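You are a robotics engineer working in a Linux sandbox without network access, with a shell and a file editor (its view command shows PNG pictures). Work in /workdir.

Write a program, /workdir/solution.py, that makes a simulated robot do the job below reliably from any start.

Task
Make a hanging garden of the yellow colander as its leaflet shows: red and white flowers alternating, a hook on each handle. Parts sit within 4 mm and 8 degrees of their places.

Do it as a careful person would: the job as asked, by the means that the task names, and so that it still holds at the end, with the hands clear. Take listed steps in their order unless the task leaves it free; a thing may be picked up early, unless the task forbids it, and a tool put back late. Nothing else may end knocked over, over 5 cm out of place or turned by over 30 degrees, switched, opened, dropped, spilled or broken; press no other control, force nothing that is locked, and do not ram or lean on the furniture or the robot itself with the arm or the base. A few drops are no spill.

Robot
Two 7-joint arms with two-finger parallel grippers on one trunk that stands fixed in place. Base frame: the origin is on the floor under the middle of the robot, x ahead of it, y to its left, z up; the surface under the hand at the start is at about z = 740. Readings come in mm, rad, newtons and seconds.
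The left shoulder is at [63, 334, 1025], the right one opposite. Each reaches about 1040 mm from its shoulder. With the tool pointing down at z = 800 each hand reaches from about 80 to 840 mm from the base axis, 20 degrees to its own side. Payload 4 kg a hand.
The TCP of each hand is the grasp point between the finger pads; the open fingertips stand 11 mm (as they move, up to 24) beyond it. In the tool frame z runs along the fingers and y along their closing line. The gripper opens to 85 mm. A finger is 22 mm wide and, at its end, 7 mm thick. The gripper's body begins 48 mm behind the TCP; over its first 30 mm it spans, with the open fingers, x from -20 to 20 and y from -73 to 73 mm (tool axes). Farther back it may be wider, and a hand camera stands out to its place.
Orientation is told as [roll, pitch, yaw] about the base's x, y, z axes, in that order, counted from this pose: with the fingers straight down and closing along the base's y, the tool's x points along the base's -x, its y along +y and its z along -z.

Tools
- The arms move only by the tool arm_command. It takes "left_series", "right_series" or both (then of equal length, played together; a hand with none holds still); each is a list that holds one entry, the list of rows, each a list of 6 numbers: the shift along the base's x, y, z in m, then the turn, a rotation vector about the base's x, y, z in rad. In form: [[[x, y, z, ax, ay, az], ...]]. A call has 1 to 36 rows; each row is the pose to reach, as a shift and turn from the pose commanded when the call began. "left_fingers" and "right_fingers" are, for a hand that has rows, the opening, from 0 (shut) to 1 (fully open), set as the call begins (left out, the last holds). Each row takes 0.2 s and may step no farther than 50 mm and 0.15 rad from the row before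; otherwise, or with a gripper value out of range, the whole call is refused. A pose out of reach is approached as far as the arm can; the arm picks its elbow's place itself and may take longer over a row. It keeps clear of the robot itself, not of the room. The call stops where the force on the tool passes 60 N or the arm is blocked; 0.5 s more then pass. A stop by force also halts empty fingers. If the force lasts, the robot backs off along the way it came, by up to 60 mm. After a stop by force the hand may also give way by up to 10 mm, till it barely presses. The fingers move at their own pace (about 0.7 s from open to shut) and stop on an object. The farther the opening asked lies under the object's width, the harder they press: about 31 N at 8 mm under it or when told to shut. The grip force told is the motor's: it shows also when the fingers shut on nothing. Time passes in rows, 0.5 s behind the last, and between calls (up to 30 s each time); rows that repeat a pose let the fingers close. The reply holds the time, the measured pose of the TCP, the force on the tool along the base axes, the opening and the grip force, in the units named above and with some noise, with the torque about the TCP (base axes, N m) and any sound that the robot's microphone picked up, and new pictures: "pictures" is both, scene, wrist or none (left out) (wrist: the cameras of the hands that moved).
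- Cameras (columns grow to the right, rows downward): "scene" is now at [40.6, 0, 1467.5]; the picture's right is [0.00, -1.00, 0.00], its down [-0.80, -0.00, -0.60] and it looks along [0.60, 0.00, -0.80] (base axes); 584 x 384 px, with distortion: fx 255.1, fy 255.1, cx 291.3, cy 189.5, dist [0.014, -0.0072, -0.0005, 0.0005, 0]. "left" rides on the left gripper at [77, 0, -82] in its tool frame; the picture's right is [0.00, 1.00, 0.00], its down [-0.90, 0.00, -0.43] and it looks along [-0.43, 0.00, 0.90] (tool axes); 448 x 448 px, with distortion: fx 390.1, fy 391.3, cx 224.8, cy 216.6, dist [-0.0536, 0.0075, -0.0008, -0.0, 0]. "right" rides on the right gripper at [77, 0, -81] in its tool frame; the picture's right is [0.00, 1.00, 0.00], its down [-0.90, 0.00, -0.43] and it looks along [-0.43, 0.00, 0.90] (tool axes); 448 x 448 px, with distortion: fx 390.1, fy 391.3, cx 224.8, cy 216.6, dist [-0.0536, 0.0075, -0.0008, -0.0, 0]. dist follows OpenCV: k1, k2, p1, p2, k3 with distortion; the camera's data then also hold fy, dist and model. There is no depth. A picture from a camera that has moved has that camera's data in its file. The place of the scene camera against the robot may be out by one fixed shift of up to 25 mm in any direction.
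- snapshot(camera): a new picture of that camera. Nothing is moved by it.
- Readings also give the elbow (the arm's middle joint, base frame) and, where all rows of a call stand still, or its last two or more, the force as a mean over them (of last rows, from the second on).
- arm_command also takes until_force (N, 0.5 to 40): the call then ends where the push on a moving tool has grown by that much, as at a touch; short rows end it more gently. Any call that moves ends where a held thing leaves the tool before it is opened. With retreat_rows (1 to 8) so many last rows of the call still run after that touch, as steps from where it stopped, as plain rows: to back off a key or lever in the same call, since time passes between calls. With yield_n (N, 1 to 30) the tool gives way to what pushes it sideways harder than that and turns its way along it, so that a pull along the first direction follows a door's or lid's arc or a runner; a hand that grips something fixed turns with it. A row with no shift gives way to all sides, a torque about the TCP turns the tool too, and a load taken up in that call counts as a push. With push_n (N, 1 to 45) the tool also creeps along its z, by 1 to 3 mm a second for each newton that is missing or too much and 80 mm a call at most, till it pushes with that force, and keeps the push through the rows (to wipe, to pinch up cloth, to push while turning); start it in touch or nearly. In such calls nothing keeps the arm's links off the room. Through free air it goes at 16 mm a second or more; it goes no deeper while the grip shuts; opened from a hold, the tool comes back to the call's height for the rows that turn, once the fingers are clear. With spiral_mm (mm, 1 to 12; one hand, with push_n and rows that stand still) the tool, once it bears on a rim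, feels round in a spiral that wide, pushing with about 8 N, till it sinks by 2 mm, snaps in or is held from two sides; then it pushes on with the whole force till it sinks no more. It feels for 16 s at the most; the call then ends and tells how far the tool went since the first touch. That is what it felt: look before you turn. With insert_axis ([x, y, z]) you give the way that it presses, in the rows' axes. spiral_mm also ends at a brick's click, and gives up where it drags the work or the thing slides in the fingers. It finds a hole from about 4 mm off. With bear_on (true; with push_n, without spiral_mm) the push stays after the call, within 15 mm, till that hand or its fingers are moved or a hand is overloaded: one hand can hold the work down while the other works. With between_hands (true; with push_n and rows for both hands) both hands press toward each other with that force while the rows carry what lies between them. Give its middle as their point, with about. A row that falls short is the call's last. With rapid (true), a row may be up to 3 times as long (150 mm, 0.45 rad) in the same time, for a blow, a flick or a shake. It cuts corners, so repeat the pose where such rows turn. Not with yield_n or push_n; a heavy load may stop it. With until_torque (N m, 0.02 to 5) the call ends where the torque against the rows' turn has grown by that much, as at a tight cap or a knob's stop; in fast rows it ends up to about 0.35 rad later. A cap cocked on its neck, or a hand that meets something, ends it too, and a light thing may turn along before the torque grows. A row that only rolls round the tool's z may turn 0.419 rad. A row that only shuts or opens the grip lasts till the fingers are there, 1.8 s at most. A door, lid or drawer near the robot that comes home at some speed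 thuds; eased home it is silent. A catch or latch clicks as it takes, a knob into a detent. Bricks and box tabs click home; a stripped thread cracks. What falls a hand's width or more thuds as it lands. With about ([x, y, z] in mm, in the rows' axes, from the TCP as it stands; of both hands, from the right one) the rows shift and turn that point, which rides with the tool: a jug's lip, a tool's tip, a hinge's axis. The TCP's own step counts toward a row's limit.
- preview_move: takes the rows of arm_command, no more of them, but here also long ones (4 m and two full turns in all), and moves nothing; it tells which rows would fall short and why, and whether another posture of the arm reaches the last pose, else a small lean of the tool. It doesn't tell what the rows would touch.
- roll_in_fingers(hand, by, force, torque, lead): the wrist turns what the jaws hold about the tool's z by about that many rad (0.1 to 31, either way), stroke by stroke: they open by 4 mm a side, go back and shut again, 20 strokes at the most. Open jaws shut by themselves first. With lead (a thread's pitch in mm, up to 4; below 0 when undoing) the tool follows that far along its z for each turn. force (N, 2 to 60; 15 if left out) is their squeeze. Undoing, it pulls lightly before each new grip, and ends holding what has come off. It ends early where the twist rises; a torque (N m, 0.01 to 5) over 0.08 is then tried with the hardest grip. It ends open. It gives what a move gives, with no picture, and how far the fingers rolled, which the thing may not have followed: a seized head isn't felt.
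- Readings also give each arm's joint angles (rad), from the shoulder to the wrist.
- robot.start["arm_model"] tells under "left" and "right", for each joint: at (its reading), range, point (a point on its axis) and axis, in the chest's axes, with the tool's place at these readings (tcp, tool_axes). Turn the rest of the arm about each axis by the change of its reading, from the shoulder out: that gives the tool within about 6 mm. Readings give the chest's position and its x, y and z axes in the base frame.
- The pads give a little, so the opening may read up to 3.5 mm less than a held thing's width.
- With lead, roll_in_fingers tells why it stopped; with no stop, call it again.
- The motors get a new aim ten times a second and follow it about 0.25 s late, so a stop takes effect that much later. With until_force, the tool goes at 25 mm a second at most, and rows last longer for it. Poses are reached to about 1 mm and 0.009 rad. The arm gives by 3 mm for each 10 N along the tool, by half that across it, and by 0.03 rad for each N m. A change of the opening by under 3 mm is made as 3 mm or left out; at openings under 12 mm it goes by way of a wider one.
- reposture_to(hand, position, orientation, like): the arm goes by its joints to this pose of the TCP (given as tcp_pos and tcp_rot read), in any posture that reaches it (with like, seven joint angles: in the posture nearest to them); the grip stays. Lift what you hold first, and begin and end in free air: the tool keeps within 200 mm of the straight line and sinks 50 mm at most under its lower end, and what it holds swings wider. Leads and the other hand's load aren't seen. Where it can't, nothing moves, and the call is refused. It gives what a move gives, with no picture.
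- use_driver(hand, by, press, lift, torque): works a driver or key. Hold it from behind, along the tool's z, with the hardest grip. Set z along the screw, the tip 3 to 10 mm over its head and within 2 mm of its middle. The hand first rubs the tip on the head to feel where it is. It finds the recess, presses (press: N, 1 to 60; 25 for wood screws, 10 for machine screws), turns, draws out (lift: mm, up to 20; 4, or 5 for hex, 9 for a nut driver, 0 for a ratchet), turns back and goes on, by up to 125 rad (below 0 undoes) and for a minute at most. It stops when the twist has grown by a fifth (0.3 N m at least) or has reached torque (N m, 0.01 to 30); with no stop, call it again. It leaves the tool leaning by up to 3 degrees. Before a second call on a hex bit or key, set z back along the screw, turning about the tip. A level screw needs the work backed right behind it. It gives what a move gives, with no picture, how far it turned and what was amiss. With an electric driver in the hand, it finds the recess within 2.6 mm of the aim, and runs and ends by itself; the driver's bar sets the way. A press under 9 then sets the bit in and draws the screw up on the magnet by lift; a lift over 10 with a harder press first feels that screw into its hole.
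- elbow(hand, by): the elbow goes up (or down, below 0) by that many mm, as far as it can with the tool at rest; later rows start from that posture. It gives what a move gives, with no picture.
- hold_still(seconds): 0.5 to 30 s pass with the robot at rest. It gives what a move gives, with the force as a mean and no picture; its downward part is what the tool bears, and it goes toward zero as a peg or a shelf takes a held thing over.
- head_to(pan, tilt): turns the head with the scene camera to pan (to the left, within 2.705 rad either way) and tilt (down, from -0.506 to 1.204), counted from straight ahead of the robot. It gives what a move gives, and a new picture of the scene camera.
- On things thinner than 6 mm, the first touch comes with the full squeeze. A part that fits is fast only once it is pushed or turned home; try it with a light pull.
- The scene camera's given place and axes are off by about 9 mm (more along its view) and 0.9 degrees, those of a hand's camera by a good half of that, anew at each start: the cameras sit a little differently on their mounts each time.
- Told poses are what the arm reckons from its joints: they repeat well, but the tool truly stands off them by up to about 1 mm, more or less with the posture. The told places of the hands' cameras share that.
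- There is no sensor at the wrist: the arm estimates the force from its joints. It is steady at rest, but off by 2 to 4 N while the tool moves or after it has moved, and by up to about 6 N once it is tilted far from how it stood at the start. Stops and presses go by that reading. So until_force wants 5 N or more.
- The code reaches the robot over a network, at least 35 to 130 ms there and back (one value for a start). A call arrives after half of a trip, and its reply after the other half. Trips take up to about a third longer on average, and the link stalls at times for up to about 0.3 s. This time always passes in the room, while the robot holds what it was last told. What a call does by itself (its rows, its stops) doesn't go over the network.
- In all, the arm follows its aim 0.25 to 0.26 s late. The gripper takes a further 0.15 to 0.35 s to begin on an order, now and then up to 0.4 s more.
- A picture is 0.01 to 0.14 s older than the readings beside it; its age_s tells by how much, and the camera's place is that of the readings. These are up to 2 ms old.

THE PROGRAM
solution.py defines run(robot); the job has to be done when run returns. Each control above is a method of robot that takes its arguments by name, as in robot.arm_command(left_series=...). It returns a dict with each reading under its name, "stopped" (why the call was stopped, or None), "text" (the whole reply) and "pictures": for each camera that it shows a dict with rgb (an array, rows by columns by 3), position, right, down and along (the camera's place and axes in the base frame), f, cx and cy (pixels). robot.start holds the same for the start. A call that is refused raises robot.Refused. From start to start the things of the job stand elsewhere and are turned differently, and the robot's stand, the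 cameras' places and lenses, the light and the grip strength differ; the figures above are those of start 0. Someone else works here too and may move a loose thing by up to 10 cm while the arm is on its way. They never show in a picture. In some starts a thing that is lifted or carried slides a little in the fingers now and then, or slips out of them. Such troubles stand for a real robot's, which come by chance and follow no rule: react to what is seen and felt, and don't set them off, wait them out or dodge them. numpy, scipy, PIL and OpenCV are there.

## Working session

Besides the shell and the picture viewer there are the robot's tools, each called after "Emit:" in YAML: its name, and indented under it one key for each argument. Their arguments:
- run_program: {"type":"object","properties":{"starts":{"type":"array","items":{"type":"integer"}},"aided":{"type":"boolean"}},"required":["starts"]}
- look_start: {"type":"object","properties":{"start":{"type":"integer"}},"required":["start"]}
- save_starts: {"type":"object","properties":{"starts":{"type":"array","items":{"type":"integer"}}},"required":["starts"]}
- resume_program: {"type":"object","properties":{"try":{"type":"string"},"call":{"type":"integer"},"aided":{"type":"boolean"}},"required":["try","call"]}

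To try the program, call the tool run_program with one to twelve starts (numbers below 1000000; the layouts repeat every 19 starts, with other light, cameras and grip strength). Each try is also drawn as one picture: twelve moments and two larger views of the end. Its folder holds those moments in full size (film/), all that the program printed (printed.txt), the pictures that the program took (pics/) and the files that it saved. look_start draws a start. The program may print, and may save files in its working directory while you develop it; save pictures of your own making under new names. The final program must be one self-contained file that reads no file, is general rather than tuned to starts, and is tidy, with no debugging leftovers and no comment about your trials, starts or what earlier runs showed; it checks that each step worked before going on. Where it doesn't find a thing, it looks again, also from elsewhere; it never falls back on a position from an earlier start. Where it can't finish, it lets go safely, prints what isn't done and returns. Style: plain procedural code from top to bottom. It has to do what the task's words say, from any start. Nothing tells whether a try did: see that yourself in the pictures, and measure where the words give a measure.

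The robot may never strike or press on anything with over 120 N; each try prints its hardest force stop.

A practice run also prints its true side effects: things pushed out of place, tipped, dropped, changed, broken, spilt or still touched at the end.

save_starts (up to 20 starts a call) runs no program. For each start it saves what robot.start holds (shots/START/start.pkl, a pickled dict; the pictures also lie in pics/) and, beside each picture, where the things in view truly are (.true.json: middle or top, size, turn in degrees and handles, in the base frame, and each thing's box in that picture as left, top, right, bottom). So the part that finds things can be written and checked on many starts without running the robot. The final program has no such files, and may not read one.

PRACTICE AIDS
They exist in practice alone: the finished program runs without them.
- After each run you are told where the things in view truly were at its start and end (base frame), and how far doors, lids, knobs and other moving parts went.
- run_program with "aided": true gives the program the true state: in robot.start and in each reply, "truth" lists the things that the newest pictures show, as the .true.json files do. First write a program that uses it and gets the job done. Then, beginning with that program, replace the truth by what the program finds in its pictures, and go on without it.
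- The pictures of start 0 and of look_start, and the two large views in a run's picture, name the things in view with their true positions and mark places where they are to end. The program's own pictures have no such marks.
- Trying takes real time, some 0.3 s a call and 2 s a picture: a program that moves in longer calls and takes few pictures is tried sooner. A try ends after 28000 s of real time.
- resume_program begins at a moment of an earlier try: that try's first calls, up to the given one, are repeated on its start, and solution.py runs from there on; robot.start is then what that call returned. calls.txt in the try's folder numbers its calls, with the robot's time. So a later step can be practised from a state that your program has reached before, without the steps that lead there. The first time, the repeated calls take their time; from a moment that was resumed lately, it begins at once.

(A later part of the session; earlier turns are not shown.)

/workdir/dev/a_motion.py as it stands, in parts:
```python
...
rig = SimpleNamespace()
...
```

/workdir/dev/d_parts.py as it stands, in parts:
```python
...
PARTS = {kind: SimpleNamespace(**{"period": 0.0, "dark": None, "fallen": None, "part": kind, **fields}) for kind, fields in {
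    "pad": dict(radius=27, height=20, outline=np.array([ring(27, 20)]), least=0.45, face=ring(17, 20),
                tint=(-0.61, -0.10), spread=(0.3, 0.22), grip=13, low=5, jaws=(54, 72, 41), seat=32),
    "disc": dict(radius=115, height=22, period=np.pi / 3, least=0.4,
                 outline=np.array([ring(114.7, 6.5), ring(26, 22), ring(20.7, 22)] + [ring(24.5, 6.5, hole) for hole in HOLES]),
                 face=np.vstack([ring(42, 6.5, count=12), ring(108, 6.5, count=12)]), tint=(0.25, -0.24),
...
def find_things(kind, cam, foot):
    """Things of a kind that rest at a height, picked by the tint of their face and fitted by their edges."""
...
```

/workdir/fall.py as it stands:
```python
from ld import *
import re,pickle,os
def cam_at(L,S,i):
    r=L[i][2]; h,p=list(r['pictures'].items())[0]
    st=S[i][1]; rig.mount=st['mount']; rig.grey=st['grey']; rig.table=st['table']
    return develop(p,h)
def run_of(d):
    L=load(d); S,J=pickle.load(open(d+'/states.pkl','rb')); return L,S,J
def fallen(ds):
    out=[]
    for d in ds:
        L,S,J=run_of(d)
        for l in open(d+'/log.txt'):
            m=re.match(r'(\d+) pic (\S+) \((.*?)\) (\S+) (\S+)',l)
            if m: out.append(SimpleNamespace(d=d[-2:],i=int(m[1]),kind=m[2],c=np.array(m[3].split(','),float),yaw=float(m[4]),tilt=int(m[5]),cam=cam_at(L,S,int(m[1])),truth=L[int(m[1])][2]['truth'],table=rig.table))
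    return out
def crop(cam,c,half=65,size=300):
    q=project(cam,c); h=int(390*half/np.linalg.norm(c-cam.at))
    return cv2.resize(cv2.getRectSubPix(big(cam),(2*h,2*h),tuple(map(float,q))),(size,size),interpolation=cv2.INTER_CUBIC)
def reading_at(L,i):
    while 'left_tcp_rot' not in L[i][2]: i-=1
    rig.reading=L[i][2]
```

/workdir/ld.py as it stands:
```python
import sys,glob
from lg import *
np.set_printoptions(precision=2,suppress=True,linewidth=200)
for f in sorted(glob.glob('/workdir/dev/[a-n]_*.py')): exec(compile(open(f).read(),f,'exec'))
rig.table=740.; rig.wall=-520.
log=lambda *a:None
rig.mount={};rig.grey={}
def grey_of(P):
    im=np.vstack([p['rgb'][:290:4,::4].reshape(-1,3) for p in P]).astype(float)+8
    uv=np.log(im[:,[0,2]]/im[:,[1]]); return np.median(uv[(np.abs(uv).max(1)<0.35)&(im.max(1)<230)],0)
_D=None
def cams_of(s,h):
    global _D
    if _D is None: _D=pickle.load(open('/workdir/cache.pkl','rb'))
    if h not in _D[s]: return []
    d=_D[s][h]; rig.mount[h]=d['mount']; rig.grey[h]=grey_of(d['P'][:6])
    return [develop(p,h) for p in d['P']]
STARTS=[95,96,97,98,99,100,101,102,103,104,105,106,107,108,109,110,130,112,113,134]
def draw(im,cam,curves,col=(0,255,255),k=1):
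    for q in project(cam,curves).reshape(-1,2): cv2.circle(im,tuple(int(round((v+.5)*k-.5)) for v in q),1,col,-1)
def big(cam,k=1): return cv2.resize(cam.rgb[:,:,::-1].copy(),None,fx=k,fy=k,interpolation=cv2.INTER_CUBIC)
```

Emit:
run_program:
  starts: [40,41,42,43,44,45,46,47,48,73]

```text
start 40: the program ran to its end; ended at 1319 s after 798 calls; force stops 0; side effects: none; picture: runs/034_start40/film.png
truly, at the start (base frame, mm): yellow colander middle [566.0, 83.0, 805.0], turned 4.0 degrees; blue cup stopper middle [671.0, 316.0, 756.0], turned -89.0 degrees; cork pot disc middle [499.0, 370.0, 751.0], turned 2.0 degrees; clay watering cup middle [888.0, 319.0, 780.0], turned -108.0 degrees; round drain pad middle [827.0, 526.0, 750.0], turned -179.0 degrees; white flower plug middle [654.0, -339.0, 788.0], turned 137.0 degrees; red flower plug middle [548.0, -366.0, 788.0], turned -162.0 degrees; little clay pot middle [600.0, -166.0, 767.0], turned -17.0 degrees; white flower plug middle [353.0, -61.0, 788.0], turned -79.0 degrees; little clay pot middle [345.0, -216.0, 767.0], turned -48.0 degrees; red flower plug middle [820.0, -426.0, 788.0], turned -103.0 degrees; little clay pot middle [451.0, -268.0, 767.0], turned -153.0 degrees; large steel hook middle [731.0, -251.0, 770.0], turned -81.0 degrees; little clay pot middle [699.0, -151.0, 767.0], turned -114.0 degrees; red flower plug middle [594.0, -257.0, 788.0], turned 113.0 degrees; little clay pot middle [847.0, -266.0, 767.0], turned 129.0 degrees
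truly, at the end (base frame, mm): yellow colander middle [566.0, 83.0, 805.0], turned 5.0 degrees; blue cup stopper middle [567.0, 84.0, 911.0], turned -118.0 degrees; cork pot disc middle [567.0, 84.0, 875.0], turned -55.0 degrees; clay watering cup middle [568.0, 83.0, 864.0], turned -89.0 degrees; white flower plug middle [562.0, 161.0, 882.0], turned 105.0 degrees; red flower plug middle [498.0, 118.0, 882.0], turned -143.0 degrees; little clay pot middle [504.0, 41.0, 857.0], turned 43.0 degrees; white flower plug middle [504.0, 42.0, 882.0], turned -136.0 degrees; little clay pot middle [573.0, 8.0, 857.0], turned 44.0 degrees; red flower plug middle [574.0, 8.0, 882.0], turned -175.0 degrees; little clay pot middle [562.0, 161.0, 857.0], turned -52.0 degrees; large steel hook middle [429.0, 73.0, 845.0], turned -176.0 degrees; little clay pot middle [631.0, 128.0, 857.0], turned -43.0 degrees; red flower plug middle [632.0, 128.0, 882.0], turned -176.0 degrees; little clay pot middle [638.0, 51.0, 857.0], turned 93.0 degrees; little clay pot middle [497.0, 118.0, 857.0], turned -48.0 degrees
The hanging garden is finished.

start 41: the program ran to its end; ended at 1246 s after 758 calls; force stops 0; side effects: none; picture: runs/034_start41/film.png
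truly, at the start (base frame, mm): yellow colander middle [584.0, 60.0, 805.0], turned -90.0 degrees; blue cup stopper middle [747.0, 543.0, 756.0], turned 10.0 degrees; cork pot disc middle [495.0, 392.0, 751.0], turned -92.0 degrees; clay watering cup middle [753.0, 194.0, 780.0], turned -154.0 degrees; round drain pad middle [758.0, 391.0, 750.0], turned 127.0 degrees; white flower plug middle [412.0, -71.0, 788.0], turned -26.0 degrees; red flower plug middle [836.0, -376.0, 788.0], turned -171.0 degrees; little clay pot middle [565.0, -260.0, 767.0], turned -111.0 degrees; white flower plug middle [523.0, -347.0, 788.0], turned -3.0 degrees; little clay pot middle [891.0, -234.0, 767.0], turned 70.0 degrees; red flower plug middle [681.0, -148.0, 788.0], turned 117.0 degrees; little clay pot middle [327.0, 18.0, 767.0], turned 76.0 degrees; large steel hook middle [766.0, -208.0, 770.0], turned -98.0 degrees; little clay pot middle [646.0, -473.0, 767.0], turned -149.0 degrees; red flower plug middle [794.0, -479.0, 788.0], turned 99.0 degrees; little clay pot middle [679.0, -224.0, 767.0], turned -89.0 degrees
truly, at the end (base frame, mm): yellow colander middle [584.0, 60.0, 805.0], turned -90.0 degrees; blue cup stopper middle [586.0, 60.0, 911.0], turned -14.0 degrees; cork pot disc middle [585.0, 60.0, 875.0], turned -89.0 degrees; clay watering cup middle [585.0, 59.0, 864.0], turned -151.0 degrees; white flower plug middle [509.0, 60.0, 882.0], turned -47.0 degrees; red flower plug middle [547.0, 126.0, 882.0], turned 154.0 degrees; little clay pot middle [625.0, -8.0, 857.0], turned -34.0 degrees; white flower plug middle [624.0, 127.0, 882.0], turned 17.0 degrees; little clay pot middle [548.0, -6.0, 857.0], turned 95.0 degrees; red flower plug middle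 [548.0, -7.0, 882.0], turned 146.0 degrees; little clay pot middle [624.0, 126.0, 857.0], turned -169.0 degrees; large steel hook middle [584.0, 197.0, 845.0], turned -89.0 degrees; little clay pot middle [547.0, 126.0, 857.0], turned -9.0 degrees; red flower plug middle [664.0, 59.0, 882.0], turned 166.0 degrees; little clay pot middle [508.0, 60.0, 857.0], turned -147.0 degrees; little clay pot middle [664.0, 59.0, 857.0], turned -104.0 degrees
The hanging garden is finished.

start 42: the program ran to its end; ended at 823 s after 470 calls; force stops 0; side effects: none; picture: runs/034_start42/film.png
truly, at the start (base frame, mm): yellow colander middle [503.0, 137.0, 805.0], turned -179.0 degrees; blue cup stopper middle [867.0, 507.0, 756.0], turned 99.0 degrees; cork pot disc middle [482.0, 464.0, 751.0], turned 138.0 degrees; clay watering cup middle [895.0, 424.0, 780.0], turned 180.0 degrees; round drain pad middle [737.0, 363.0, 750.0], turned -17.0 degrees; white flower plug middle [725.0, -354.0, 788.0], turned -50.0 degrees; red flower plug middle [557.0, -187.0, 788.0], turned -177.0 degrees; little clay pot middle [433.0, -306.0, 767.0], turned -142.0 degrees; white flower plug middle [537.0, -299.0, 788.0], turned -84.0 degrees; little clay pot middle [526.0, -416.0, 767.0], turned -167.0 degrees; red flower plug middle [676.0, -83.0, 788.0], turned -119.0 degrees; little clay pot middle [644.0, -219.0, 767.0], turned -94.0 degrees; large steel hook middle [758.0, -135.0, 770.0], turned -95.0 degrees; little clay pot middle [716.0, 44.0, 767.0], turned 17.0 degrees; red flower plug middle [872.0, -149.0, 788.0], turned 175.0 degrees; little clay pot middle [620.0, -320.0, 767.0], turned 151.0 degrees
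truly, at the end (base frame, mm): yellow colander middle [502.0, 136.0, 805.0], turned -177.0 degrees; blue cup stopper middle [867.0, 507.0, 756.0], turned 99.0 degrees; cork pot disc middle [501.0, 136.0, 875.0], turned 122.0 degrees; clay watering cup middle [500.0, 134.0, 864.0], turned -166.0 degrees; round drain pad middle [503.0, 136.0, 782.0], turned -48.0 degrees; white flower plug middle [725.0, -354.0, 788.0], turned -50.0 degrees; red flower plug middle [423.0, -216.0, 788.0], turned -157.0 degrees; little clay pot middle [431.0, 171.0, 857.0], turned -163.0 degrees; white flower plug middle [537.0, -299.0, 788.0], turned -84.0 degrees; little clay pot middle [502.0, 58.0, 857.0], turned -65.0 degrees; red flower plug middle [676.0, -83.0, 788.0], turned -119.0 degrees; little clay pot middle [496.0, 213.0, 857.0], turned 6.0 degrees; little clay pot middle [566.0, 176.0, 857.0], turned 86.0 degrees; red flower plug middle [872.0, -149.0, 788.0], turned 175.0 degrees; little clay pot middle [567.0, 99.0, 857.0], turned 113.0 degrees; little clay pot middle [501.0, 125.0, 923.0], turned 28.0 degrees
Stopped: no pot was found within reach
Not in place: 1 pot, 3 red, 3 white, 1 stopper, 2 hook

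start 43: the program ran to its end; ended at 1242 s after 754 calls; force stops 0; side effects: none; picture: runs/034_start43/film.png
truly, at the start (base frame, mm): yellow colander middle [421.0, -19.0, 805.0], turned -3.0 degrees; blue cup stopper middle [681.0, 296.0, 756.0], turned -110.0 degrees; cork pot disc middle [504.0, 354.0, 751.0], turned 5.0 degrees; clay watering cup middle [624.0, 157.0, 780.0], turned 135.0 degrees; round drain pad middle [865.0, 215.0, 750.0], turned 43.0 degrees; white flower plug middle [647.0, -284.0, 788.0], turned -68.0 degrees; red flower plug middle [601.0, -386.0, 788.0], turned -35.0 degrees; little clay pot middle [519.0, -333.0, 767.0], turned -79.0 degrees; white flower plug middle [489.0, -438.0, 788.0], turned 178.0 degrees; little clay pot middle [913.0, -345.0, 767.0], turned 95.0 degrees; red flower plug middle [666.0, -494.0, 788.0], turned 70.0 degrees; little clay pot middle [601.0, -201.0, 767.0], turned -111.0 degrees; large steel hook middle [756.0, -259.0, 770.0], turned -86.0 degrees; little clay pot middle [747.0, -144.0, 767.0], turned -108.0 degrees; red flower plug middle [779.0, -477.0, 788.0], turned -54.0 degrees; little clay pot middle [420.0, -264.0, 767.0], turned -166.0 degrees
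truly, at the end (base frame, mm): yellow colander middle [421.0, -19.0, 805.0], turned -3.0 degrees; blue cup stopper middle [422.0, -18.0, 911.0], turned -172.0 degrees; cork pot disc middle [421.0, -18.0, 875.0], turned -63.0 degrees; clay watering cup middle [422.0, -18.0, 864.0], turned 115.0 degrees; white flower plug middle [416.0, -95.0, 882.0], turned -3.0 degrees; red flower plug middle [425.0, 59.0, 882.0], turned -66.0 degrees; little clay pot middle [417.0, -95.0, 857.0], turned 31.0 degrees; white flower plug middle [357.0, 25.0, 882.0], turned 171.0 degrees; little clay pot middle [352.0, -52.0, 857.0], turned 176.0 degrees; red flower plug middle [485.0, -59.0, 882.0], turned -140.0 degrees; little clay pot middle [357.0, 24.0, 857.0], turned -130.0 degrees; little clay pot middle [425.0, 59.0, 857.0], turned -156.0 degrees; red flower plug middle [352.0, -53.0, 882.0], turned 114.0 degrees; little clay pot middle [486.0, -60.0, 857.0], turned 133.0 degrees; little clay pot middle [491.0, 17.0, 857.0], turned 98.0 degrees; white flower plug middle [491.0, 18.0, 882.0], turned -72.0 degrees
The hanging garden is finished.

start 44: the program ran to its end; ended at 1045 s after 662 calls; force stops 0; side effects: none; picture: runs/034_start44/film.png
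truly, at the start (base frame, mm): yellow colander middle [481.0, 98.0, 805.0], turned 115.0 degrees; blue cup stopper middle [704.0, 38.0, 756.0], turned -156.0 degrees; cork pot disc middle [506.0, 450.0, 751.0], turned 100.0 degrees; clay watering cup middle [738.0, 134.0, 780.0], turned 52.0 degrees; round drain pad middle [713.0, 297.0, 750.0], turned 51.0 degrees; white flower plug middle [756.0, -452.0, 788.0], turned -115.0 degrees; red flower plug middle [391.0, -166.0, 788.0], turned 17.0 degrees; little clay pot middle [511.0, -139.0, 767.0], turned -18.0 degrees; white flower plug middle [440.0, -363.0, 788.0], turned 13.0 degrees; little clay pot middle [680.0, -137.0, 767.0], turned -63.0 degrees; red flower plug middle [550.0, -430.0, 788.0], turned 172.0 degrees; little clay pot middle [484.0, -281.0, 767.0], turned 154.0 degrees; large steel hook middle [733.0, -233.0, 770.0], turned -80.0 degrees; little clay pot middle [822.0, -234.0, 767.0], turned 90.0 degrees; red flower plug middle [744.0, -48.0, 788.0], turned -8.0 degrees; little clay pot middle [629.0, -357.0, 767.0], turned 82.0 degrees
truly, at the end (base frame, mm): yellow colander middle [481.0, 98.0, 805.0], turned 115.0 degrees; blue cup stopper middle [483.0, 100.0, 911.0], turned -135.0 degrees; cork pot disc middle [481.0, 100.0, 875.0], turned 54.0 degrees; clay watering cup middle [482.0, 100.0, 864.0], turned 41.0 degrees; white flower plug middle [489.0, 177.0, 882.0], turned 25.0 degrees; red flower plug middle [476.0, 25.0, 882.0], turned 55.0 degrees; little clay pot middle [545.0, 54.0, 857.0], turned 82.0 degrees; white flower plug middle [413.0, 69.0, 882.0], turned 45.0 degrees; little clay pot middle [552.0, 133.0, 857.0], turned -22.0 degrees; red flower plug middle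 [553.0, 133.0, 882.0], turned -108.0 degrees; little clay pot middle [420.0, 145.0, 857.0], turned 115.0 degrees; little clay pot middle [490.0, 177.0, 857.0], turned 179.0 degrees; red flower plug middle [420.0, 145.0, 882.0], turned -48.0 degrees; little clay pot middle [475.0, 25.0, 857.0], turned -148.0 degrees; little clay pot middle [412.0, 69.0, 857.0], turned -16.0 degrees; white flower plug middle [545.0, 55.0, 882.0], turned -148.0 degrees
The hanging garden is finished.

start 45: the program ran to its end; ended at 1164 s after 677 calls; force stops 0; side effects: none; picture: runs/034_start45/film.png
truly, at the start (base frame, mm): yellow colander middle [547.0, 55.0, 805.0], turned -93.0 degrees; blue cup stopper middle [746.0, 103.0, 756.0], turned -177.0 degrees; cork pot disc middle [490.0, 434.0, 751.0], turned -114.0 degrees; clay watering cup middle [768.0, 336.0, 780.0], turned 55.0 degrees; round drain pad middle [819.0, 502.0, 750.0], turned -61.0 degrees; white flower plug middle [565.0, -351.0, 788.0], turned 18.0 degrees; red flower plug middle [388.0, -291.0, 788.0], turned -176.0 degrees; little clay pot middle [372.0, -155.0, 767.0], turned 156.0 degrees; white flower plug middle [665.0, -511.0, 788.0], turned -90.0 degrees; little clay pot middle [740.0, 22.0, 767.0], turned 65.0 degrees; red flower plug middle [627.0, -256.0, 788.0], turned -140.0 degrees; little clay pot middle [822.0, -319.0, 767.0], turned 43.0 degrees; large steel hook middle [731.0, -266.0, 770.0], turned -104.0 degrees; little clay pot middle [613.0, -162.0, 767.0], turned 91.0 degrees; red flower plug middle [407.0, -452.0, 788.0], turned 122.0 degrees; little clay pot middle [738.0, -147.0, 767.0], turned -103.0 degrees
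truly, at the end (base frame, mm): yellow colander middle [547.0, 55.0, 805.0], turned -93.0 degrees; blue cup stopper middle [548.0, 56.0, 911.0], turned -117.0 degrees; cork pot disc middle [548.0, 54.0, 875.0], turned -153.0 degrees; clay watering cup middle [548.0, 55.0, 864.0], turned 25.0 degrees; white flower plug middle [590.0, 121.0, 882.0], turned 25.0 degrees; red flower plug middle [508.0, -11.0, 882.0], turned -165.0 degrees; little clay pot middle [513.0, 123.0, 857.0], turned -104.0 degrees; white flower plug middle [583.0, -15.0, 882.0], turned 30.0 degrees; little clay pot middle [507.0, -11.0, 857.0], turned 34.0 degrees; red flower plug middle [513.0, 123.0, 882.0], turned -160.0 degrees; little clay pot middle [584.0, -14.0, 857.0], turned 173.0 degrees; large steel hook middle [542.0, -81.0, 845.0], turned -93.0 degrees; little clay pot middle [472.0, 59.0, 857.0], turned 152.0 degrees; red flower plug middle [625.0, 50.0, 882.0], turned 101.0 degrees; little clay pot middle [590.0, 120.0, 857.0], turned -13.0 degrees; little clay pot middle [625.0, 50.0, 857.0], turned 112.0 degrees
The hanging garden is finished.

start 46: the program ran to its end; ended at 1127 s after 711 calls; force stops 0; side effects: none; picture: runs/034_start46/film.png
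truly, at the start (base frame, mm): yellow colander middle [565.0, 90.0, 805.0], turned -92.0 degrees; blue cup stopper middle [752.0, 276.0, 756.0], turned 129.0 degrees; cork pot disc middle [523.0, 412.0, 751.0], turned -21.0 degrees; clay watering cup middle [735.0, 355.0, 780.0], turned 94.0 degrees; round drain pad middle [758.0, 522.0, 750.0], turned -2.0 degrees; white flower plug middle [415.0, -329.0, 788.0], turned -79.0 degrees; red flower plug middle [812.0, -382.0, 788.0], turned 75.0 degrees; little clay pot middle [332.0, -206.0, 767.0], turned -111.0 degrees; white flower plug middle [684.0, -451.0, 788.0], turned -173.0 degrees; little clay pot middle [539.0, -229.0, 767.0], turned -173.0 degrees; red flower plug middle [639.0, -340.0, 788.0], turned -58.0 degrees; little clay pot middle [445.0, -140.0, 767.0], turned -162.0 degrees; large steel hook middle [733.0, -220.0, 770.0], turned -103.0 degrees; little clay pot middle [702.0, -108.0, 767.0], turned 78.0 degrees; red flower plug middle [893.0, -284.0, 788.0], turned -49.0 degrees; little clay pot middle [519.0, -312.0, 767.0], turned 169.0 degrees
truly, at the end (base frame, mm): yellow colander middle [565.0, 89.0, 805.0], turned -92.0 degrees; blue cup stopper middle [566.0, 91.0, 911.0], turned 98.0 degrees; cork pot disc middle [565.0, 90.0, 875.0], turned -32.0 degrees; clay watering cup middle [565.0, 90.0, 864.0], turned 65.0 degrees; white flower plug middle [602.0, 22.0, 882.0], turned 0.0 degrees; red flower plug middle [643.0, 88.0, 882.0], turned 135.0 degrees; little clay pot middle [525.0, 24.0, 857.0], turned -119.0 degrees; white flower plug middle [606.0, 156.0, 882.0], turned -144.0 degrees; little clay pot middle [601.0, 22.0, 857.0], turned -92.0 degrees; red flower plug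 middle [528.0, 158.0, 882.0], turned -78.0 degrees; little clay pot middle [528.0, 159.0, 857.0], turned -62.0 degrees; large steel hook middle [559.0, -48.0, 845.0], turned -92.0 degrees; little clay pot middle [606.0, 155.0, 857.0], turned 158.0 degrees; red flower plug middle [524.0, 24.0, 882.0], turned 12.0 degrees; little clay pot middle [488.0, 92.0, 857.0], turned 180.0 degrees; little clay pot middle [643.0, 87.0, 857.0], turned -148.0 degrees
The hanging garden is finished.

start 47: the program ran to its end; ended at 1059 s after 660 calls; force stops 0; side effects: none; picture: runs/034_start47/film.png
truly, at the start (base frame, mm): yellow colander middle [510.0, -134.0, 805.0], turned 165.0 degrees; blue cup stopper middle [884.0, 152.0, 756.0], turned 153.0 degrees; cork pot disc middle [478.0, 232.0, 751.0], turned -65.0 degrees; clay watering cup middle [828.0, 326.0, 780.0], turned -173.0 degrees; round drain pad middle [707.0, 273.0, 750.0], turned -86.0 degrees; white flower plug middle [694.0, -576.0, 788.0], turned -95.0 degrees; red flower plug middle [497.0, -471.0, 788.0], turned -44.0 degrees; little clay pot middle [837.0, -508.0, 767.0], turned -78.0 degrees; white flower plug middle [592.0, -560.0, 788.0], turned -80.0 degrees; little clay pot middle [639.0, -341.0, 767.0], turned 96.0 degrees; red flower plug middle [416.0, -600.0, 788.0], turned -135.0 degrees; little clay pot middle [387.0, -356.0, 767.0], turned 15.0 degrees; large steel hook middle [734.0, -361.0, 770.0], turned -94.0 degrees; little clay pot middle [726.0, -685.0, 767.0], turned -120.0 degrees; red flower plug middle [689.0, -503.0, 788.0], turned -87.0 degrees; little clay pot middle [607.0, -433.0, 767.0], turned 42.0 degrees
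truly, at the end (base frame, mm): yellow colander middle [510.0, -134.0, 805.0], turned 165.0 degrees; blue cup stopper middle [512.0, -135.0, 911.0], turned 113.0 degrees; cork pot disc middle [511.0, -135.0, 875.0], turned -75.0 degrees; clay watering cup middle [511.0, -135.0, 864.0], turned 137.0 degrees; white flower plug middle [492.0, -210.0, 882.0], turned 35.0 degrees; red flower plug middle [529.0, -59.0, 882.0], turned 97.0 degrees; little clay pot middle [437.0, -155.0, 857.0], turned -9.0 degrees; white flower plug middle [456.0, -81.0, 882.0], turned -90.0 degrees; little clay pot middle [530.0, -60.0, 857.0], turned -174.0 degrees; red flower plug middle [566.0, -189.0, 882.0], turned 24.0 degrees; little clay pot middle [457.0, -81.0, 857.0], turned -15.0 degrees; large steel hook middle [378.0, -100.0, 845.0], turned 165.0 degrees; little clay pot middle [566.0, -189.0, 857.0], turned -150.0 degrees; red flower plug middle [438.0, -156.0, 882.0], turned -48.0 degrees; little clay pot middle [587.0, -113.0, 857.0], turned 72.0 degrees; little clay pot middle [492.0, -211.0, 857.0], turned -124.0 degrees
The hanging garden is finished.

start 48: the program ran to its end; ended at 1149 s after 662 calls; force stops 0; side effects: none; picture: runs/034_start48/film.png
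truly, at the start (base frame, mm): yellow colander middle [525.0, -61.0, 805.0], turned -180.0 degrees; blue cup stopper middle [462.0, 189.0, 756.0], turned -86.0 degrees; cork pot disc middle [811.0, 294.0, 751.0], turned 81.0 degrees; clay watering cup middle [558.0, 404.0, 780.0], turned -52.0 degrees; round drain pad middle [729.0, 50.0, 750.0], turned -70.0 degrees; white flower plug middle [665.0, -608.0, 788.0], turned 140.0 degrees; red flower plug middle [481.0, -244.0, 788.0], turned 99.0 degrees; little clay pot middle [516.0, -629.0, 767.0], turned 93.0 degrees; white flower plug middle [331.0, -315.0, 788.0], turned 147.0 degrees; little clay pot middle [591.0, -236.0, 767.0], turned -113.0 degrees; red flower plug middle [631.0, -400.0, 788.0], turned -105.0 degrees; little clay pot middle [461.0, -510.0, 767.0], turned 141.0 degrees; large steel hook middle [734.0, -283.0, 770.0], turned -103.0 degrees; little clay pot middle [545.0, -374.0, 767.0], turned 66.0 degrees; red flower plug middle [758.0, -542.0, 788.0], turned -103.0 degrees; little clay pot middle [754.0, -626.0, 767.0], turned 1.0 degrees
truly, at the end (base frame, mm): yellow colander middle [525.0, -61.0, 805.0], turned -180.0 degrees; blue cup stopper middle [462.0, 189.0, 756.0], turned -86.0 degrees; cork pot disc middle [524.0, -60.0, 875.0], turned 60.0 degrees; clay watering cup middle [524.0, -60.0, 864.0], turned -148.0 degrees; round drain pad middle [525.0, -61.0, 782.0], turned -86.0 degrees; white flower plug middle [545.0, -502.0, 788.0], turned 142.0 degrees; red flower plug middle [481.0, -244.0, 788.0], turned 99.0 degrees; little clay pot middle [405.0, -510.0, 763.0], turned -85.0 degrees; white flower plug middle [331.0, -315.0, 788.0], turned 147.0 degrees; little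 clay pot middle [537.0, -213.0, 767.0], turned -123.0 degrees; red flower plug middle [631.0, -400.0, 788.0], turned -105.0 degrees; little clay pot middle [590.0, -97.0, 857.0], turned -59.0 degrees; little clay pot middle [524.0, 18.0, 857.0], turned -177.0 degrees; red flower plug middle [758.0, -542.0, 788.0], turned -103.0 degrees; little clay pot middle [524.0, -136.0, 857.0], turned 130.0 degrees; little clay pot middle [592.0, -22.0, 857.0], turned -42.0 degrees
Stopped: the pot could not be put in
Not in place: 2 pot, 3 red, 3 white, 1 stopper, 2 hook

start 73: the program ran to its end; ended at 1233 s after 744 calls; force stops 0; side effects: none; picture: runs/034_start73/film.png
truly, at the start (base frame, mm): yellow colander middle [506.0, 252.0, 805.0], turned -8.0 degrees; blue cup stopper middle [720.0, 427.0, 756.0], turned -107.0 degrees; cork pot disc middle [546.0, 545.0, 751.0], turned 89.0 degrees; clay watering cup middle [717.0, 258.0, 780.0], turned 64.0 degrees; round drain pad middle [714.0, 350.0, 750.0], turned 95.0 degrees; white flower plug middle [639.0, -340.0, 788.0], turned 14.0 degrees; red flower plug middle [582.0, -97.0, 788.0], turned 0.0 degrees; little clay pot middle [511.0, -178.0, 767.0], turned -139.0 degrees; white flower plug middle [744.0, -388.0, 788.0], turned -175.0 degrees; little clay pot middle [550.0, 6.0, 767.0], turned -78.0 degrees; red flower plug middle [736.0, -193.0, 788.0], turned 103.0 degrees; little clay pot middle [709.0, -51.0, 767.0], turned -110.0 degrees; large steel hook middle [831.0, -120.0, 770.0], turned -66.0 degrees; little clay pot middle [619.0, -171.0, 767.0], turned 168.0 degrees; red flower plug middle [439.0, -62.0, 788.0], turned -140.0 degrees; little clay pot middle [700.0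, 33.0, 767.0], turned 80.0 degrees
truly, at the end (base frame, mm): yellow colander middle [506.0, 252.0, 805.0], turned -8.0 degrees; blue cup stopper middle [507.0, 256.0, 911.0], turned -128.0 degrees; cork pot disc middle [506.0, 253.0, 875.0], turned 52.0 degrees; clay watering cup middle [507.0, 255.0, 864.0], turned 62.0 degrees; white flower plug middle [446.0, 301.0, 882.0], turned 25.0 degrees; red flower plug middle [567.0, 206.0, 882.0], turned 72.0 degrees; little clay pot middle [497.0, 177.0, 857.0], turned -79.0 degrees; white flower plug middle [497.0, 178.0, 882.0], turned -85.0 degrees; little clay pot middle [578.0, 282.0, 857.0], turned -48.0 degrees; red flower plug middle [517.0, 331.0, 882.0], turned 133.0 degrees; little clay pot middle [434.0, 224.0, 857.0], turned -49.0 degrees; large steel hook middle [372.0, 271.0, 845.0], turned -8.0 degrees; little clay pot middle [446.0, 300.0, 857.0], turned -172.0 degrees; red flower plug middle [435.0, 224.0, 882.0], turned -141.0 degrees; little clay pot middle [567.0, 206.0, 857.0], turned 50.0 degrees; little clay pot middle [517.0, 330.0, 857.0], turned 63.0 degrees
The hanging garden is finished.
```

```bash
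cd /workdir; python falls.py 34; echo; tail -n 45 runs/034_start42/log.txt | cut -c1-170 | head -36
```

```text
034_start40 red repo up 225 side 204 pick r567 lost r364 [ 816. -426.] -> 450 red 2 [547.7 -365.3] right [0.0 20.0] 
034_start40 white arm_ up 50 side 0 pick r262 lost r261 [351. -62.] -> 560 white 3 [353.1 -60.0] right [90.0 30.0
034_start41 pad arm_ up 50 side 0 pick r371 lost r371 [754. 390.] -> 124 pad None [762.9 388.0] left [0.0 0.0] 
034_start42 pot arm_ up 170 side 0 pick r216 lost r215 [534. -76.] -> 231 pot 1 [645.2 -219.2] right [10.0 110.0
034_start42 pot repo up 149 side 265 pick r238 lost r28 [654. 322.] -> None
034_start43 red repo up 224 side 383 pick r579 lost r202 [ 776. -476.] -> 392 red 4 [600.7 -385.7] right [350.0 320.
034_start43 stopper arm_ up 50 side 1 pick r404 lost r404 [675. 297.] -> 599 stopper None [680.9 300.2] left [0.0 2
034_start46 pot arm_ up 50 side 1 pick r382 lost r382 [ 333. -213.] -> 331 pot 2 [332.0 -205.9] right [340.0 60.0
034_start48 pot arm_ up 192 side 0 pick r564 lost r564 [ 510. -625.] -> 229 pot 5 [460.1 -508.6] right [340.0 320.
034_start48 pot arm_ up 50 side 1 pick r454 lost r453 [ 458. -509.] -> 261 pot 5 [461.0 -508.2] right [340.0 140.

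347   seen ([-1.1 -0.5 0.0], 0.68)
349   close [0.1 0.1 0.0] 0.65 
353   grip 44.30 1.40 [0.1 -0.2 0.6]
355   lay down [420.0 -218.0 820.1] 0.35 0.30
358   held 4306 4442 
361   laid [0.3 0.4 -1.0] None
367   looked (right, 420.00, -218.00, 0.30, 0.44) ((red, [873.3 -149.5], 0.76), (red, [676.6 -82.9], 0.74), (red, [423.4 -217.0], 0.75))
367 lying pot 3 [517.6 -128.5] left [233.0 0.0] 0.05 1.37 23.14 17.62 609.50
375   seen ([-0.4 -0.4 0.0], 0.52)
377   close [-0.1 0.6 0.0] 0.43 
381   grip 55.60 31.00 [-0.6 -0.7 -0.6]
382   lay down [660.0 322.0 786.6] 6.11 1.37
386 REFUSED left ([660.0 322.0 1039.1], -0.17, 1.37) (-0.12, 0.28, -0.03, 1.95, -1.41, 0.20, 1.58) [-0.1 0.5 0.0 2.3 0.4 -1.0 -0.1] it found no way there; nothing moved
388   held 0 False 
391   laid [0.3 -0.7 0.0] stopped in row 5 (left hand): the force on the tool changed by as much as was asked; the commanded pose now lies on the row's line, as far along
398   looked (left, 660.00, 322.00, -0.01, 0.44) ((pot, [668.6 320.3], 0.72))
398 pot 3 [668.6 320.3] left [350.0 30.0] 0.85 0.85 25.68 41.24 679.20
403   seen ([-1.4 0.2 0.0], 0.55)
405   close [-0.1 -0.2 0.0] 0.52 
409   grip 56.10 29.80 [-0.1 -0.1 -0.1]
411 REFUSED left ([540.3 206.2 1001.9], 0.17, 0.85) (-0.47, 0.38, -0.49, 1.98, 1.00, -0.02, -0.74) [0.6 0.2 0.0 2.2 1.5 0.5 -2.0] it found no way there; nothing moved
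413 STOP reposture_to stopped (left hand): the held thing left the tool; the commanded pose is now the measured one
414   held 0 False 
414   LOST pot 43.70
419   garden [-4.3 -1.8] 0.52 0.40
419   seated [0.0 -0.2 -8.4] -0.00 0.32 1.69 
423   garden [-2.3 -0.3] 0.28 0.37
423   seated [0.7 0.4 -8.4] -0.00 0.33 1.69 
427   garden [-1.0 -1.1] 0.09 0.36
427   seated [1.0 0.4 -8.4] -0.00 0.34 1.69 
429   looked (left, 668.58, 320.29, -0.02, 0.44) ()
431   looked (left, 640, 300, -0.70, 0.44) ()
433   looked (left, 780, 470, 0, 0.55) ()
436   looked (left, 780, 170, 0, 0.50) ()
439   looked (left, 470, 480, 0, 0.44) ()
442   looked (left, 470, 150, 0, 0.44) ()
```

```bash
cd /workdir; awk '$1>330' runs/034_start48/log.txt | cut -c1-150 | grep -v garden | head -90; sed -n '1,32p' runs/034_start73/log.txt | cut -c1-150; grep -A10 "stopper None" runs/034_start73/log.txt | cut -c1-150
```

```text
332   seen ([-1.8 -0.8 0.0], 0.58)
334   close [-0.6 0.8 0.0] 0.51 
338   grip 56.00 35.20 [0.8 -0.0 0.0]
343   held 0 False 
347   held 0 False 
351   down [-0.4 -0.1 0.2] None (-1.60, -0.60, 3.80)
355   seated [-0.1 1.7 2.1] -0.00 0.61 0.56 
355 lying pot 2 [593.7 -622.6] right [19.0 0.0] -0.05 1.27 23.57 18.05 609.40
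361   seen None
364   looked (right, 593.72, -622.62, -0.50, 0.44) ((pot, [537.2 -212.5], 0.68), (lying pot, [593.2 -621.6], 0.73))
364 lying pot 2 [593.2 -621.6] right [20.0 0.0] -0.05 1.27 18.53 13.01 624.20
369   seen None
372   looked (right, 593.24, -621.63, -0.50, 0.44) ((pot, [537.2 -212.5], 0.68), (lying pot, [593.2 -621.8], 0.73))
372 lying pot 2 [593.2 -621.8] right [20.0 0.0] -0.05 1.27 13.53 8.01 638.70
377   seen None
380   looked (right, 593.20, -621.78, -0.50, 0.44) ((pot, [537.2 -212.5], 0.68), (lying pot, [593.2 -621.7], 0.72))
380 lying pot 2 [593.2 -621.7] right [20.0 0.0] -0.05 1.27 8.52 3.00 653.40
380 ASIDE ((kind, white), (at, [665.0 -606.9 738.7]), (yaw, 0.70), (score, 0.83)) 24.29 ((merit, 51.27), (take_merit, 25.84), (hand, right), (heading,
385   seen ([-0.8 0.0 0.0], 0.67)
387   close [-0.6 0.1 0.0] 0.64 
391   grip 44.00 0.90 [0.2 -0.1 -0.4]
393   lay down [540.0 -500.0 817.7] 5.93 0.30
396   held 5709 6007 
399   laid [1.0 -0.2 -1.0] stopped in row 4 (right hand): the held thing left the tool; the commanded pose is now the measured one
405   looked (right, 540.00, -500.00, -0.34, 0.44) ((white, [330.3 -313.3], 0.69), (white, [843.1 -543.8], 0.68), (white, [545.0 -501.1], 0.83))
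405 lying pot 2 [593.2 -621.7] right [20.0 0.0] -0.25 1.07 24.29 18.77 691.80
410   seen None
413   looked (right, 593.16, -621.71, -0.50, 0.44) ((pot, [537.2 -212.5], 0.68), (lying pot, [593.6 -621.8], 0.76))
413 lying pot 2 [593.6 -621.8] right [20.0 0.0] -0.25 1.07 19.29 13.77 707.50
418   seen None
421   looked (right, 593.65, -621.76, -0.50, 0.44) ((pot, [537.2 -212.5], 0.68), (lying pot, [593.1 -621.7], 0.73))
421 lying pot 2 [593.1 -621.7] right [20.0 0.0] -0.25 1.07 14.29 8.77 722.50
426   seen None
429   looked (right, 593.10, -621.66, -0.50, 0.44) ((pot, [537.2 -212.5], 0.68), (lying pot, [593.6 -621.8], 0.73))
429 lying pot 2 [593.6 -621.8] right [21.0 0.0] -0.25 1.07 9.28 3.76 736.80
429 ASIDE ((kind, red), (at, [758.3 -541.0 738.7]), (yaw, 0.64), (score, 0.73)) 9.28 False
434   seen None
437   looked (right, 593.57, -621.83, -0.50, 0.44) ((pot, [537.2 -212.5], 0.68), (lying pot, [593.4 -621.4], 0.72))
437 lying pot 2 [593.4 -621.4] right [21.0 0.0] -0.05 1.27 9.27 3.75 751.30
437 ASIDE ((kind, white), (at, [544.7 -501.0 738.7]), (yaw, 0.72), (score, 0.74)) 9.27 False
442   seen None
445   looked (right, 593.35, -621.38, -0.50, 0.44) ((pot, [537.2 -212.5], 0.68), (lying pot, [593.3 -621.8], 0.74))
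445 lying pot 2 [593.3 -621.8] right [201.0 0.0] 0.05 0.05 21.44 1.14 765.90
451   seen ([-0.3 0.3 0.0], 0.60)
453   close [0.2 0.1 0.0] 0.56 
457   grip 55.70 35.80 [-0.0 -0.7 -0.4]
458   lay down [390.0 -500.0 774.4] 5.76 0.05
462   held 0 False 
465   laid [-0.2 0.4 -0.2] stopped in row 5 (right hand): the force on the tool changed by as much as was asked; the commanded pose now lies on the ro
471   looked (right, 390.00, -500.00, -0.48, 0.44) ((pot, [537.2 -212.5], 0.68), (lying pot, [390.6 -499.4], 0.61))
471 lying pot 2 [390.6 -499.4] right [330.0 0.0] 0.05 0.05 25.89 5.59 820.10
476   seen ([-0.7 -0.5 0.0], 0.62)
478   close [0.0 0.4 0.0] 0.59 
482   grip 55.70 34.50 [0.2 -0.0 -0.2]
483   lay down [390.0 -500.0 774.6] 5.76 0.05
486   held 0 False 
489   laid [-0.8 0.5 0.0] stopped in row 5 (right hand): the force on the tool changed by as much as was asked; the commanded pose now lies on the row
495   looked (right, 390.00, -500.00, -0.48, 0.44) ((pot, [537.2 -212.5], 0.68), (lying pot, [389.9 -499.2], 0.64))
495 lying pot 2 [389.9 -499.2] right [330.0 0.0] 0.05 0.05 25.91 5.61 861.20
500   seen ([-0.1 -0.3 0.0], 0.66)
502   close [0.1 -0.2 0.0] 0.61 
506   grip 55.70 34.20 [0.1 0.2 -0.6]
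507   lay down [390.0 -500.0 774.2] 5.76 0.05
510   held 0 False 
513   laid [0.2 -0.2 -0.1] stopped in row 5 (right hand): the force on the tool changed by as much as was asked; the commanded pose now lies on the ro
519   looked (right, 390.00, -500.00, -0.48, 0.44) ((pot, [537.2 -212.5], 0.68), (lying pot, [391.1 -499.2], 0.58))
519 lying pot 2 [391.1 -499.2] right [329.0 0.0] 0.05 0.05 25.86 5.56 901.90
524   seen ([-0.4 -0.8 0.0], 0.59)
526   close [0.3 -0.2 0.0] 0.57 
530   grip 55.70 33.80 [0.2 -0.2 -0.2]
531   lay down [390.0 -500.0 774.6] 5.76 0.05
534   held 0 False 
537   laid [-0.2 0.1 -0.2] stopped in row 5 (right hand): the force on the tool changed by as much as was asked; the commanded pose now lies on the ro
543   looked (right, 390.00, -500.00, -0.48, 0.44) ((pot, [537.2 -212.5], 0.68), (lying pot, [390.5 -499.5], 0.64))
543 lying pot 2 [390.5 -499.5] right [330.0 0.0] 0.05 0.05 25.91 5.61 943.20
548   seen ([-0.3 -0.1 0.0], 0.67)
550   close [0.0 -0.1 0.0] 0.57 
554   grip 56.00 34.80 [-0.3 0.3 0.8]
555   lay down [390.0 -500.0 775.6] 5.76 0.05
558   held 0 False 
561   laid [-0.8 -0.1 -0.8] stopped in row 5 (right hand): the force on the tool changed by as much as was asked; the commanded pose now lies on the r
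567   looked (right, 390.00, -500.00, -0.48, 0.44) ((pot, [537.2 -212.5], 0.68), (lying pot, [389.6 -500.6], 0.60))
567 lying pot 2 [389.6 -500.6] right [331.0 0.0] 0.05 0.05 25.95 5.65 984.50
572   seen ([0.0 -0.0 0.0], 0.67)
574   close [-0.2 0.3 0.0] 0.57 
578   grip 56.00 34.60 [0.1 0.1 0.2]
579   lay down [390.0 -500.0 775.0] 5.76 0.05
582   held 0 False 
585   laid [0.1 0.0 -0.4] stopped in row 5 (right hand): the force on the tool changed by as much as was asked; the commanded pose now lies on the row
591   looked (right, 390.00, -500.00, -0.48, 0.44) ((pot, [537.2 -212.5], 0.68), (lying pot, [391.4 -499.7], 0.60))
54 colander [506.0 252.5 738.6] 171.85 [-0.1 0.0 2.4]
83 stock -545 ((white, [743.0 -388.0]), (block, [843.0 -149.0]), (red, [735.0 -193.0]), (pot, [624.0 -169.0]), (white, [643.0 -340.0]), (pot, [515.0 -
83 pad None [713.2 351.2] left [310.0 350.0] 0.30 0.30 24.19 49.79 170.30
89   seen ([0.6 -0.7 0.0], 0.79)
91   close [-0.3 0.5 0.0] 0.84 
95   grip 43.20 4.30 [-0.2 -0.1 1.3]
100   held 17067 17541 
100   drain ([0.3 0.1 -0.2], -0.00)
102   held 17197 17541 
102   drain ([-0.3 -0.2 0.2], -0.01)
104   down [0.0 0.2 -0.8] None (0.70, 1.20, 2.40)
108   drain ([-0.1 -0.2 0.0], -0.00)
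108   seated [1.2 0.1 -0.3] 0.00 0.82 0.40 
108 disc None [546.1 545.4] left [20.0 343.0] 0.30 0.30 25.86 51.20 206.90
114   seen ([-0.2 0.2 0.0], 0.75)
116   close [-0.3 -0.5 0.0] 0.62 
120   grip 51.20 20.80 [-0.2 -0.2 0.3]
124   held 89 False 
124   drain ([0.0 0.7 -0.7], -0.05)
128   held 93 False 
128   disc in hand [0.0 0.1 0.5] 0.00 0.43
128   drain ([0.1 0.1 -1.0], -0.18)
130   down [-0.5 0.4 -0.5] None (1.50, 2.80, 4.30)
134   seated [-0.1 0.6 -0.4] 0.45 0.57 0.31 
134 cup None [716.5 257.7] left [350.0 350.0] 0.30 0.30 25.87 51.47 242.50
139   seen ([0.4 0.8 0.0], 0.76)
141   close [-0.1 -0.1 0.0] 0.75 
145   grip 47.90 21.40 [0.4 -0.0 -0.0]
149   held 0 False 
149   garden [0.2 -0.1] 0.35 0.37
151   held 0 False 
151   garden [-0.1 0.0] 0.00 0.38
486 stopper None [719.6 427.6] left [10.0 350.0] 0.30 0.30 25.95 51.54 744.20
495   seen ([0.1 0.1 0.0], 0.71)
497   close [-0.2 -0.3 0.0] 0.49 
501   grip 16.00 13.40 [0.6 -0.4 1.1]
505   held 33 False 
505   garden [-0.3 -0.6] -0.43 0.31
508   held 181 False 
508   garden [-0.3 -0.6] 0.19 0.23
510   down [0.5 -0.4 -0.5] None (0.80, 0.60, 3.80)
514   garden [-0.1 -0.7] -0.35 0.31
514   seated [1.1 2.8 0.0] 0.00 0.56 0.75 
```

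```bash
cd /workdir; python - <<'E'
from fall import *
L,S,J=run_of('runs/034_start48')
ims=[]
for i in (361,364,410):
    cam=cam_at(L,S,i); vars(job).update(J); vars(job).update(S[i][0]); im=big(cam)
    for k in ('pot','lying pot','upturned pot'):
        old=PARTS[k].least; PARTS[k].least=0.25
        for t in find_things(k,cam,rig.table):
            print(i,k,t.at.round(),round(t.yaw,2),round(t.score,2))
        PARTS[k].least=old
    ims.append(im)
L,S,J=run_of('runs/034_start42')
ims2=[big(cam_at(L,S,i)) for i in (419,423,427)]
cv2.imwrite('v/a.png',np.vstack([np.hstack(ims),np.hstack(ims2)]))
E
```

```text
361 lying pot [ 592. -622.  739.] 0.38 0.4
364 lying pot [ 593. -622.  739.] 0.36 0.73
410 lying pot [ 592. -622.  739.] 0.37 0.41
```

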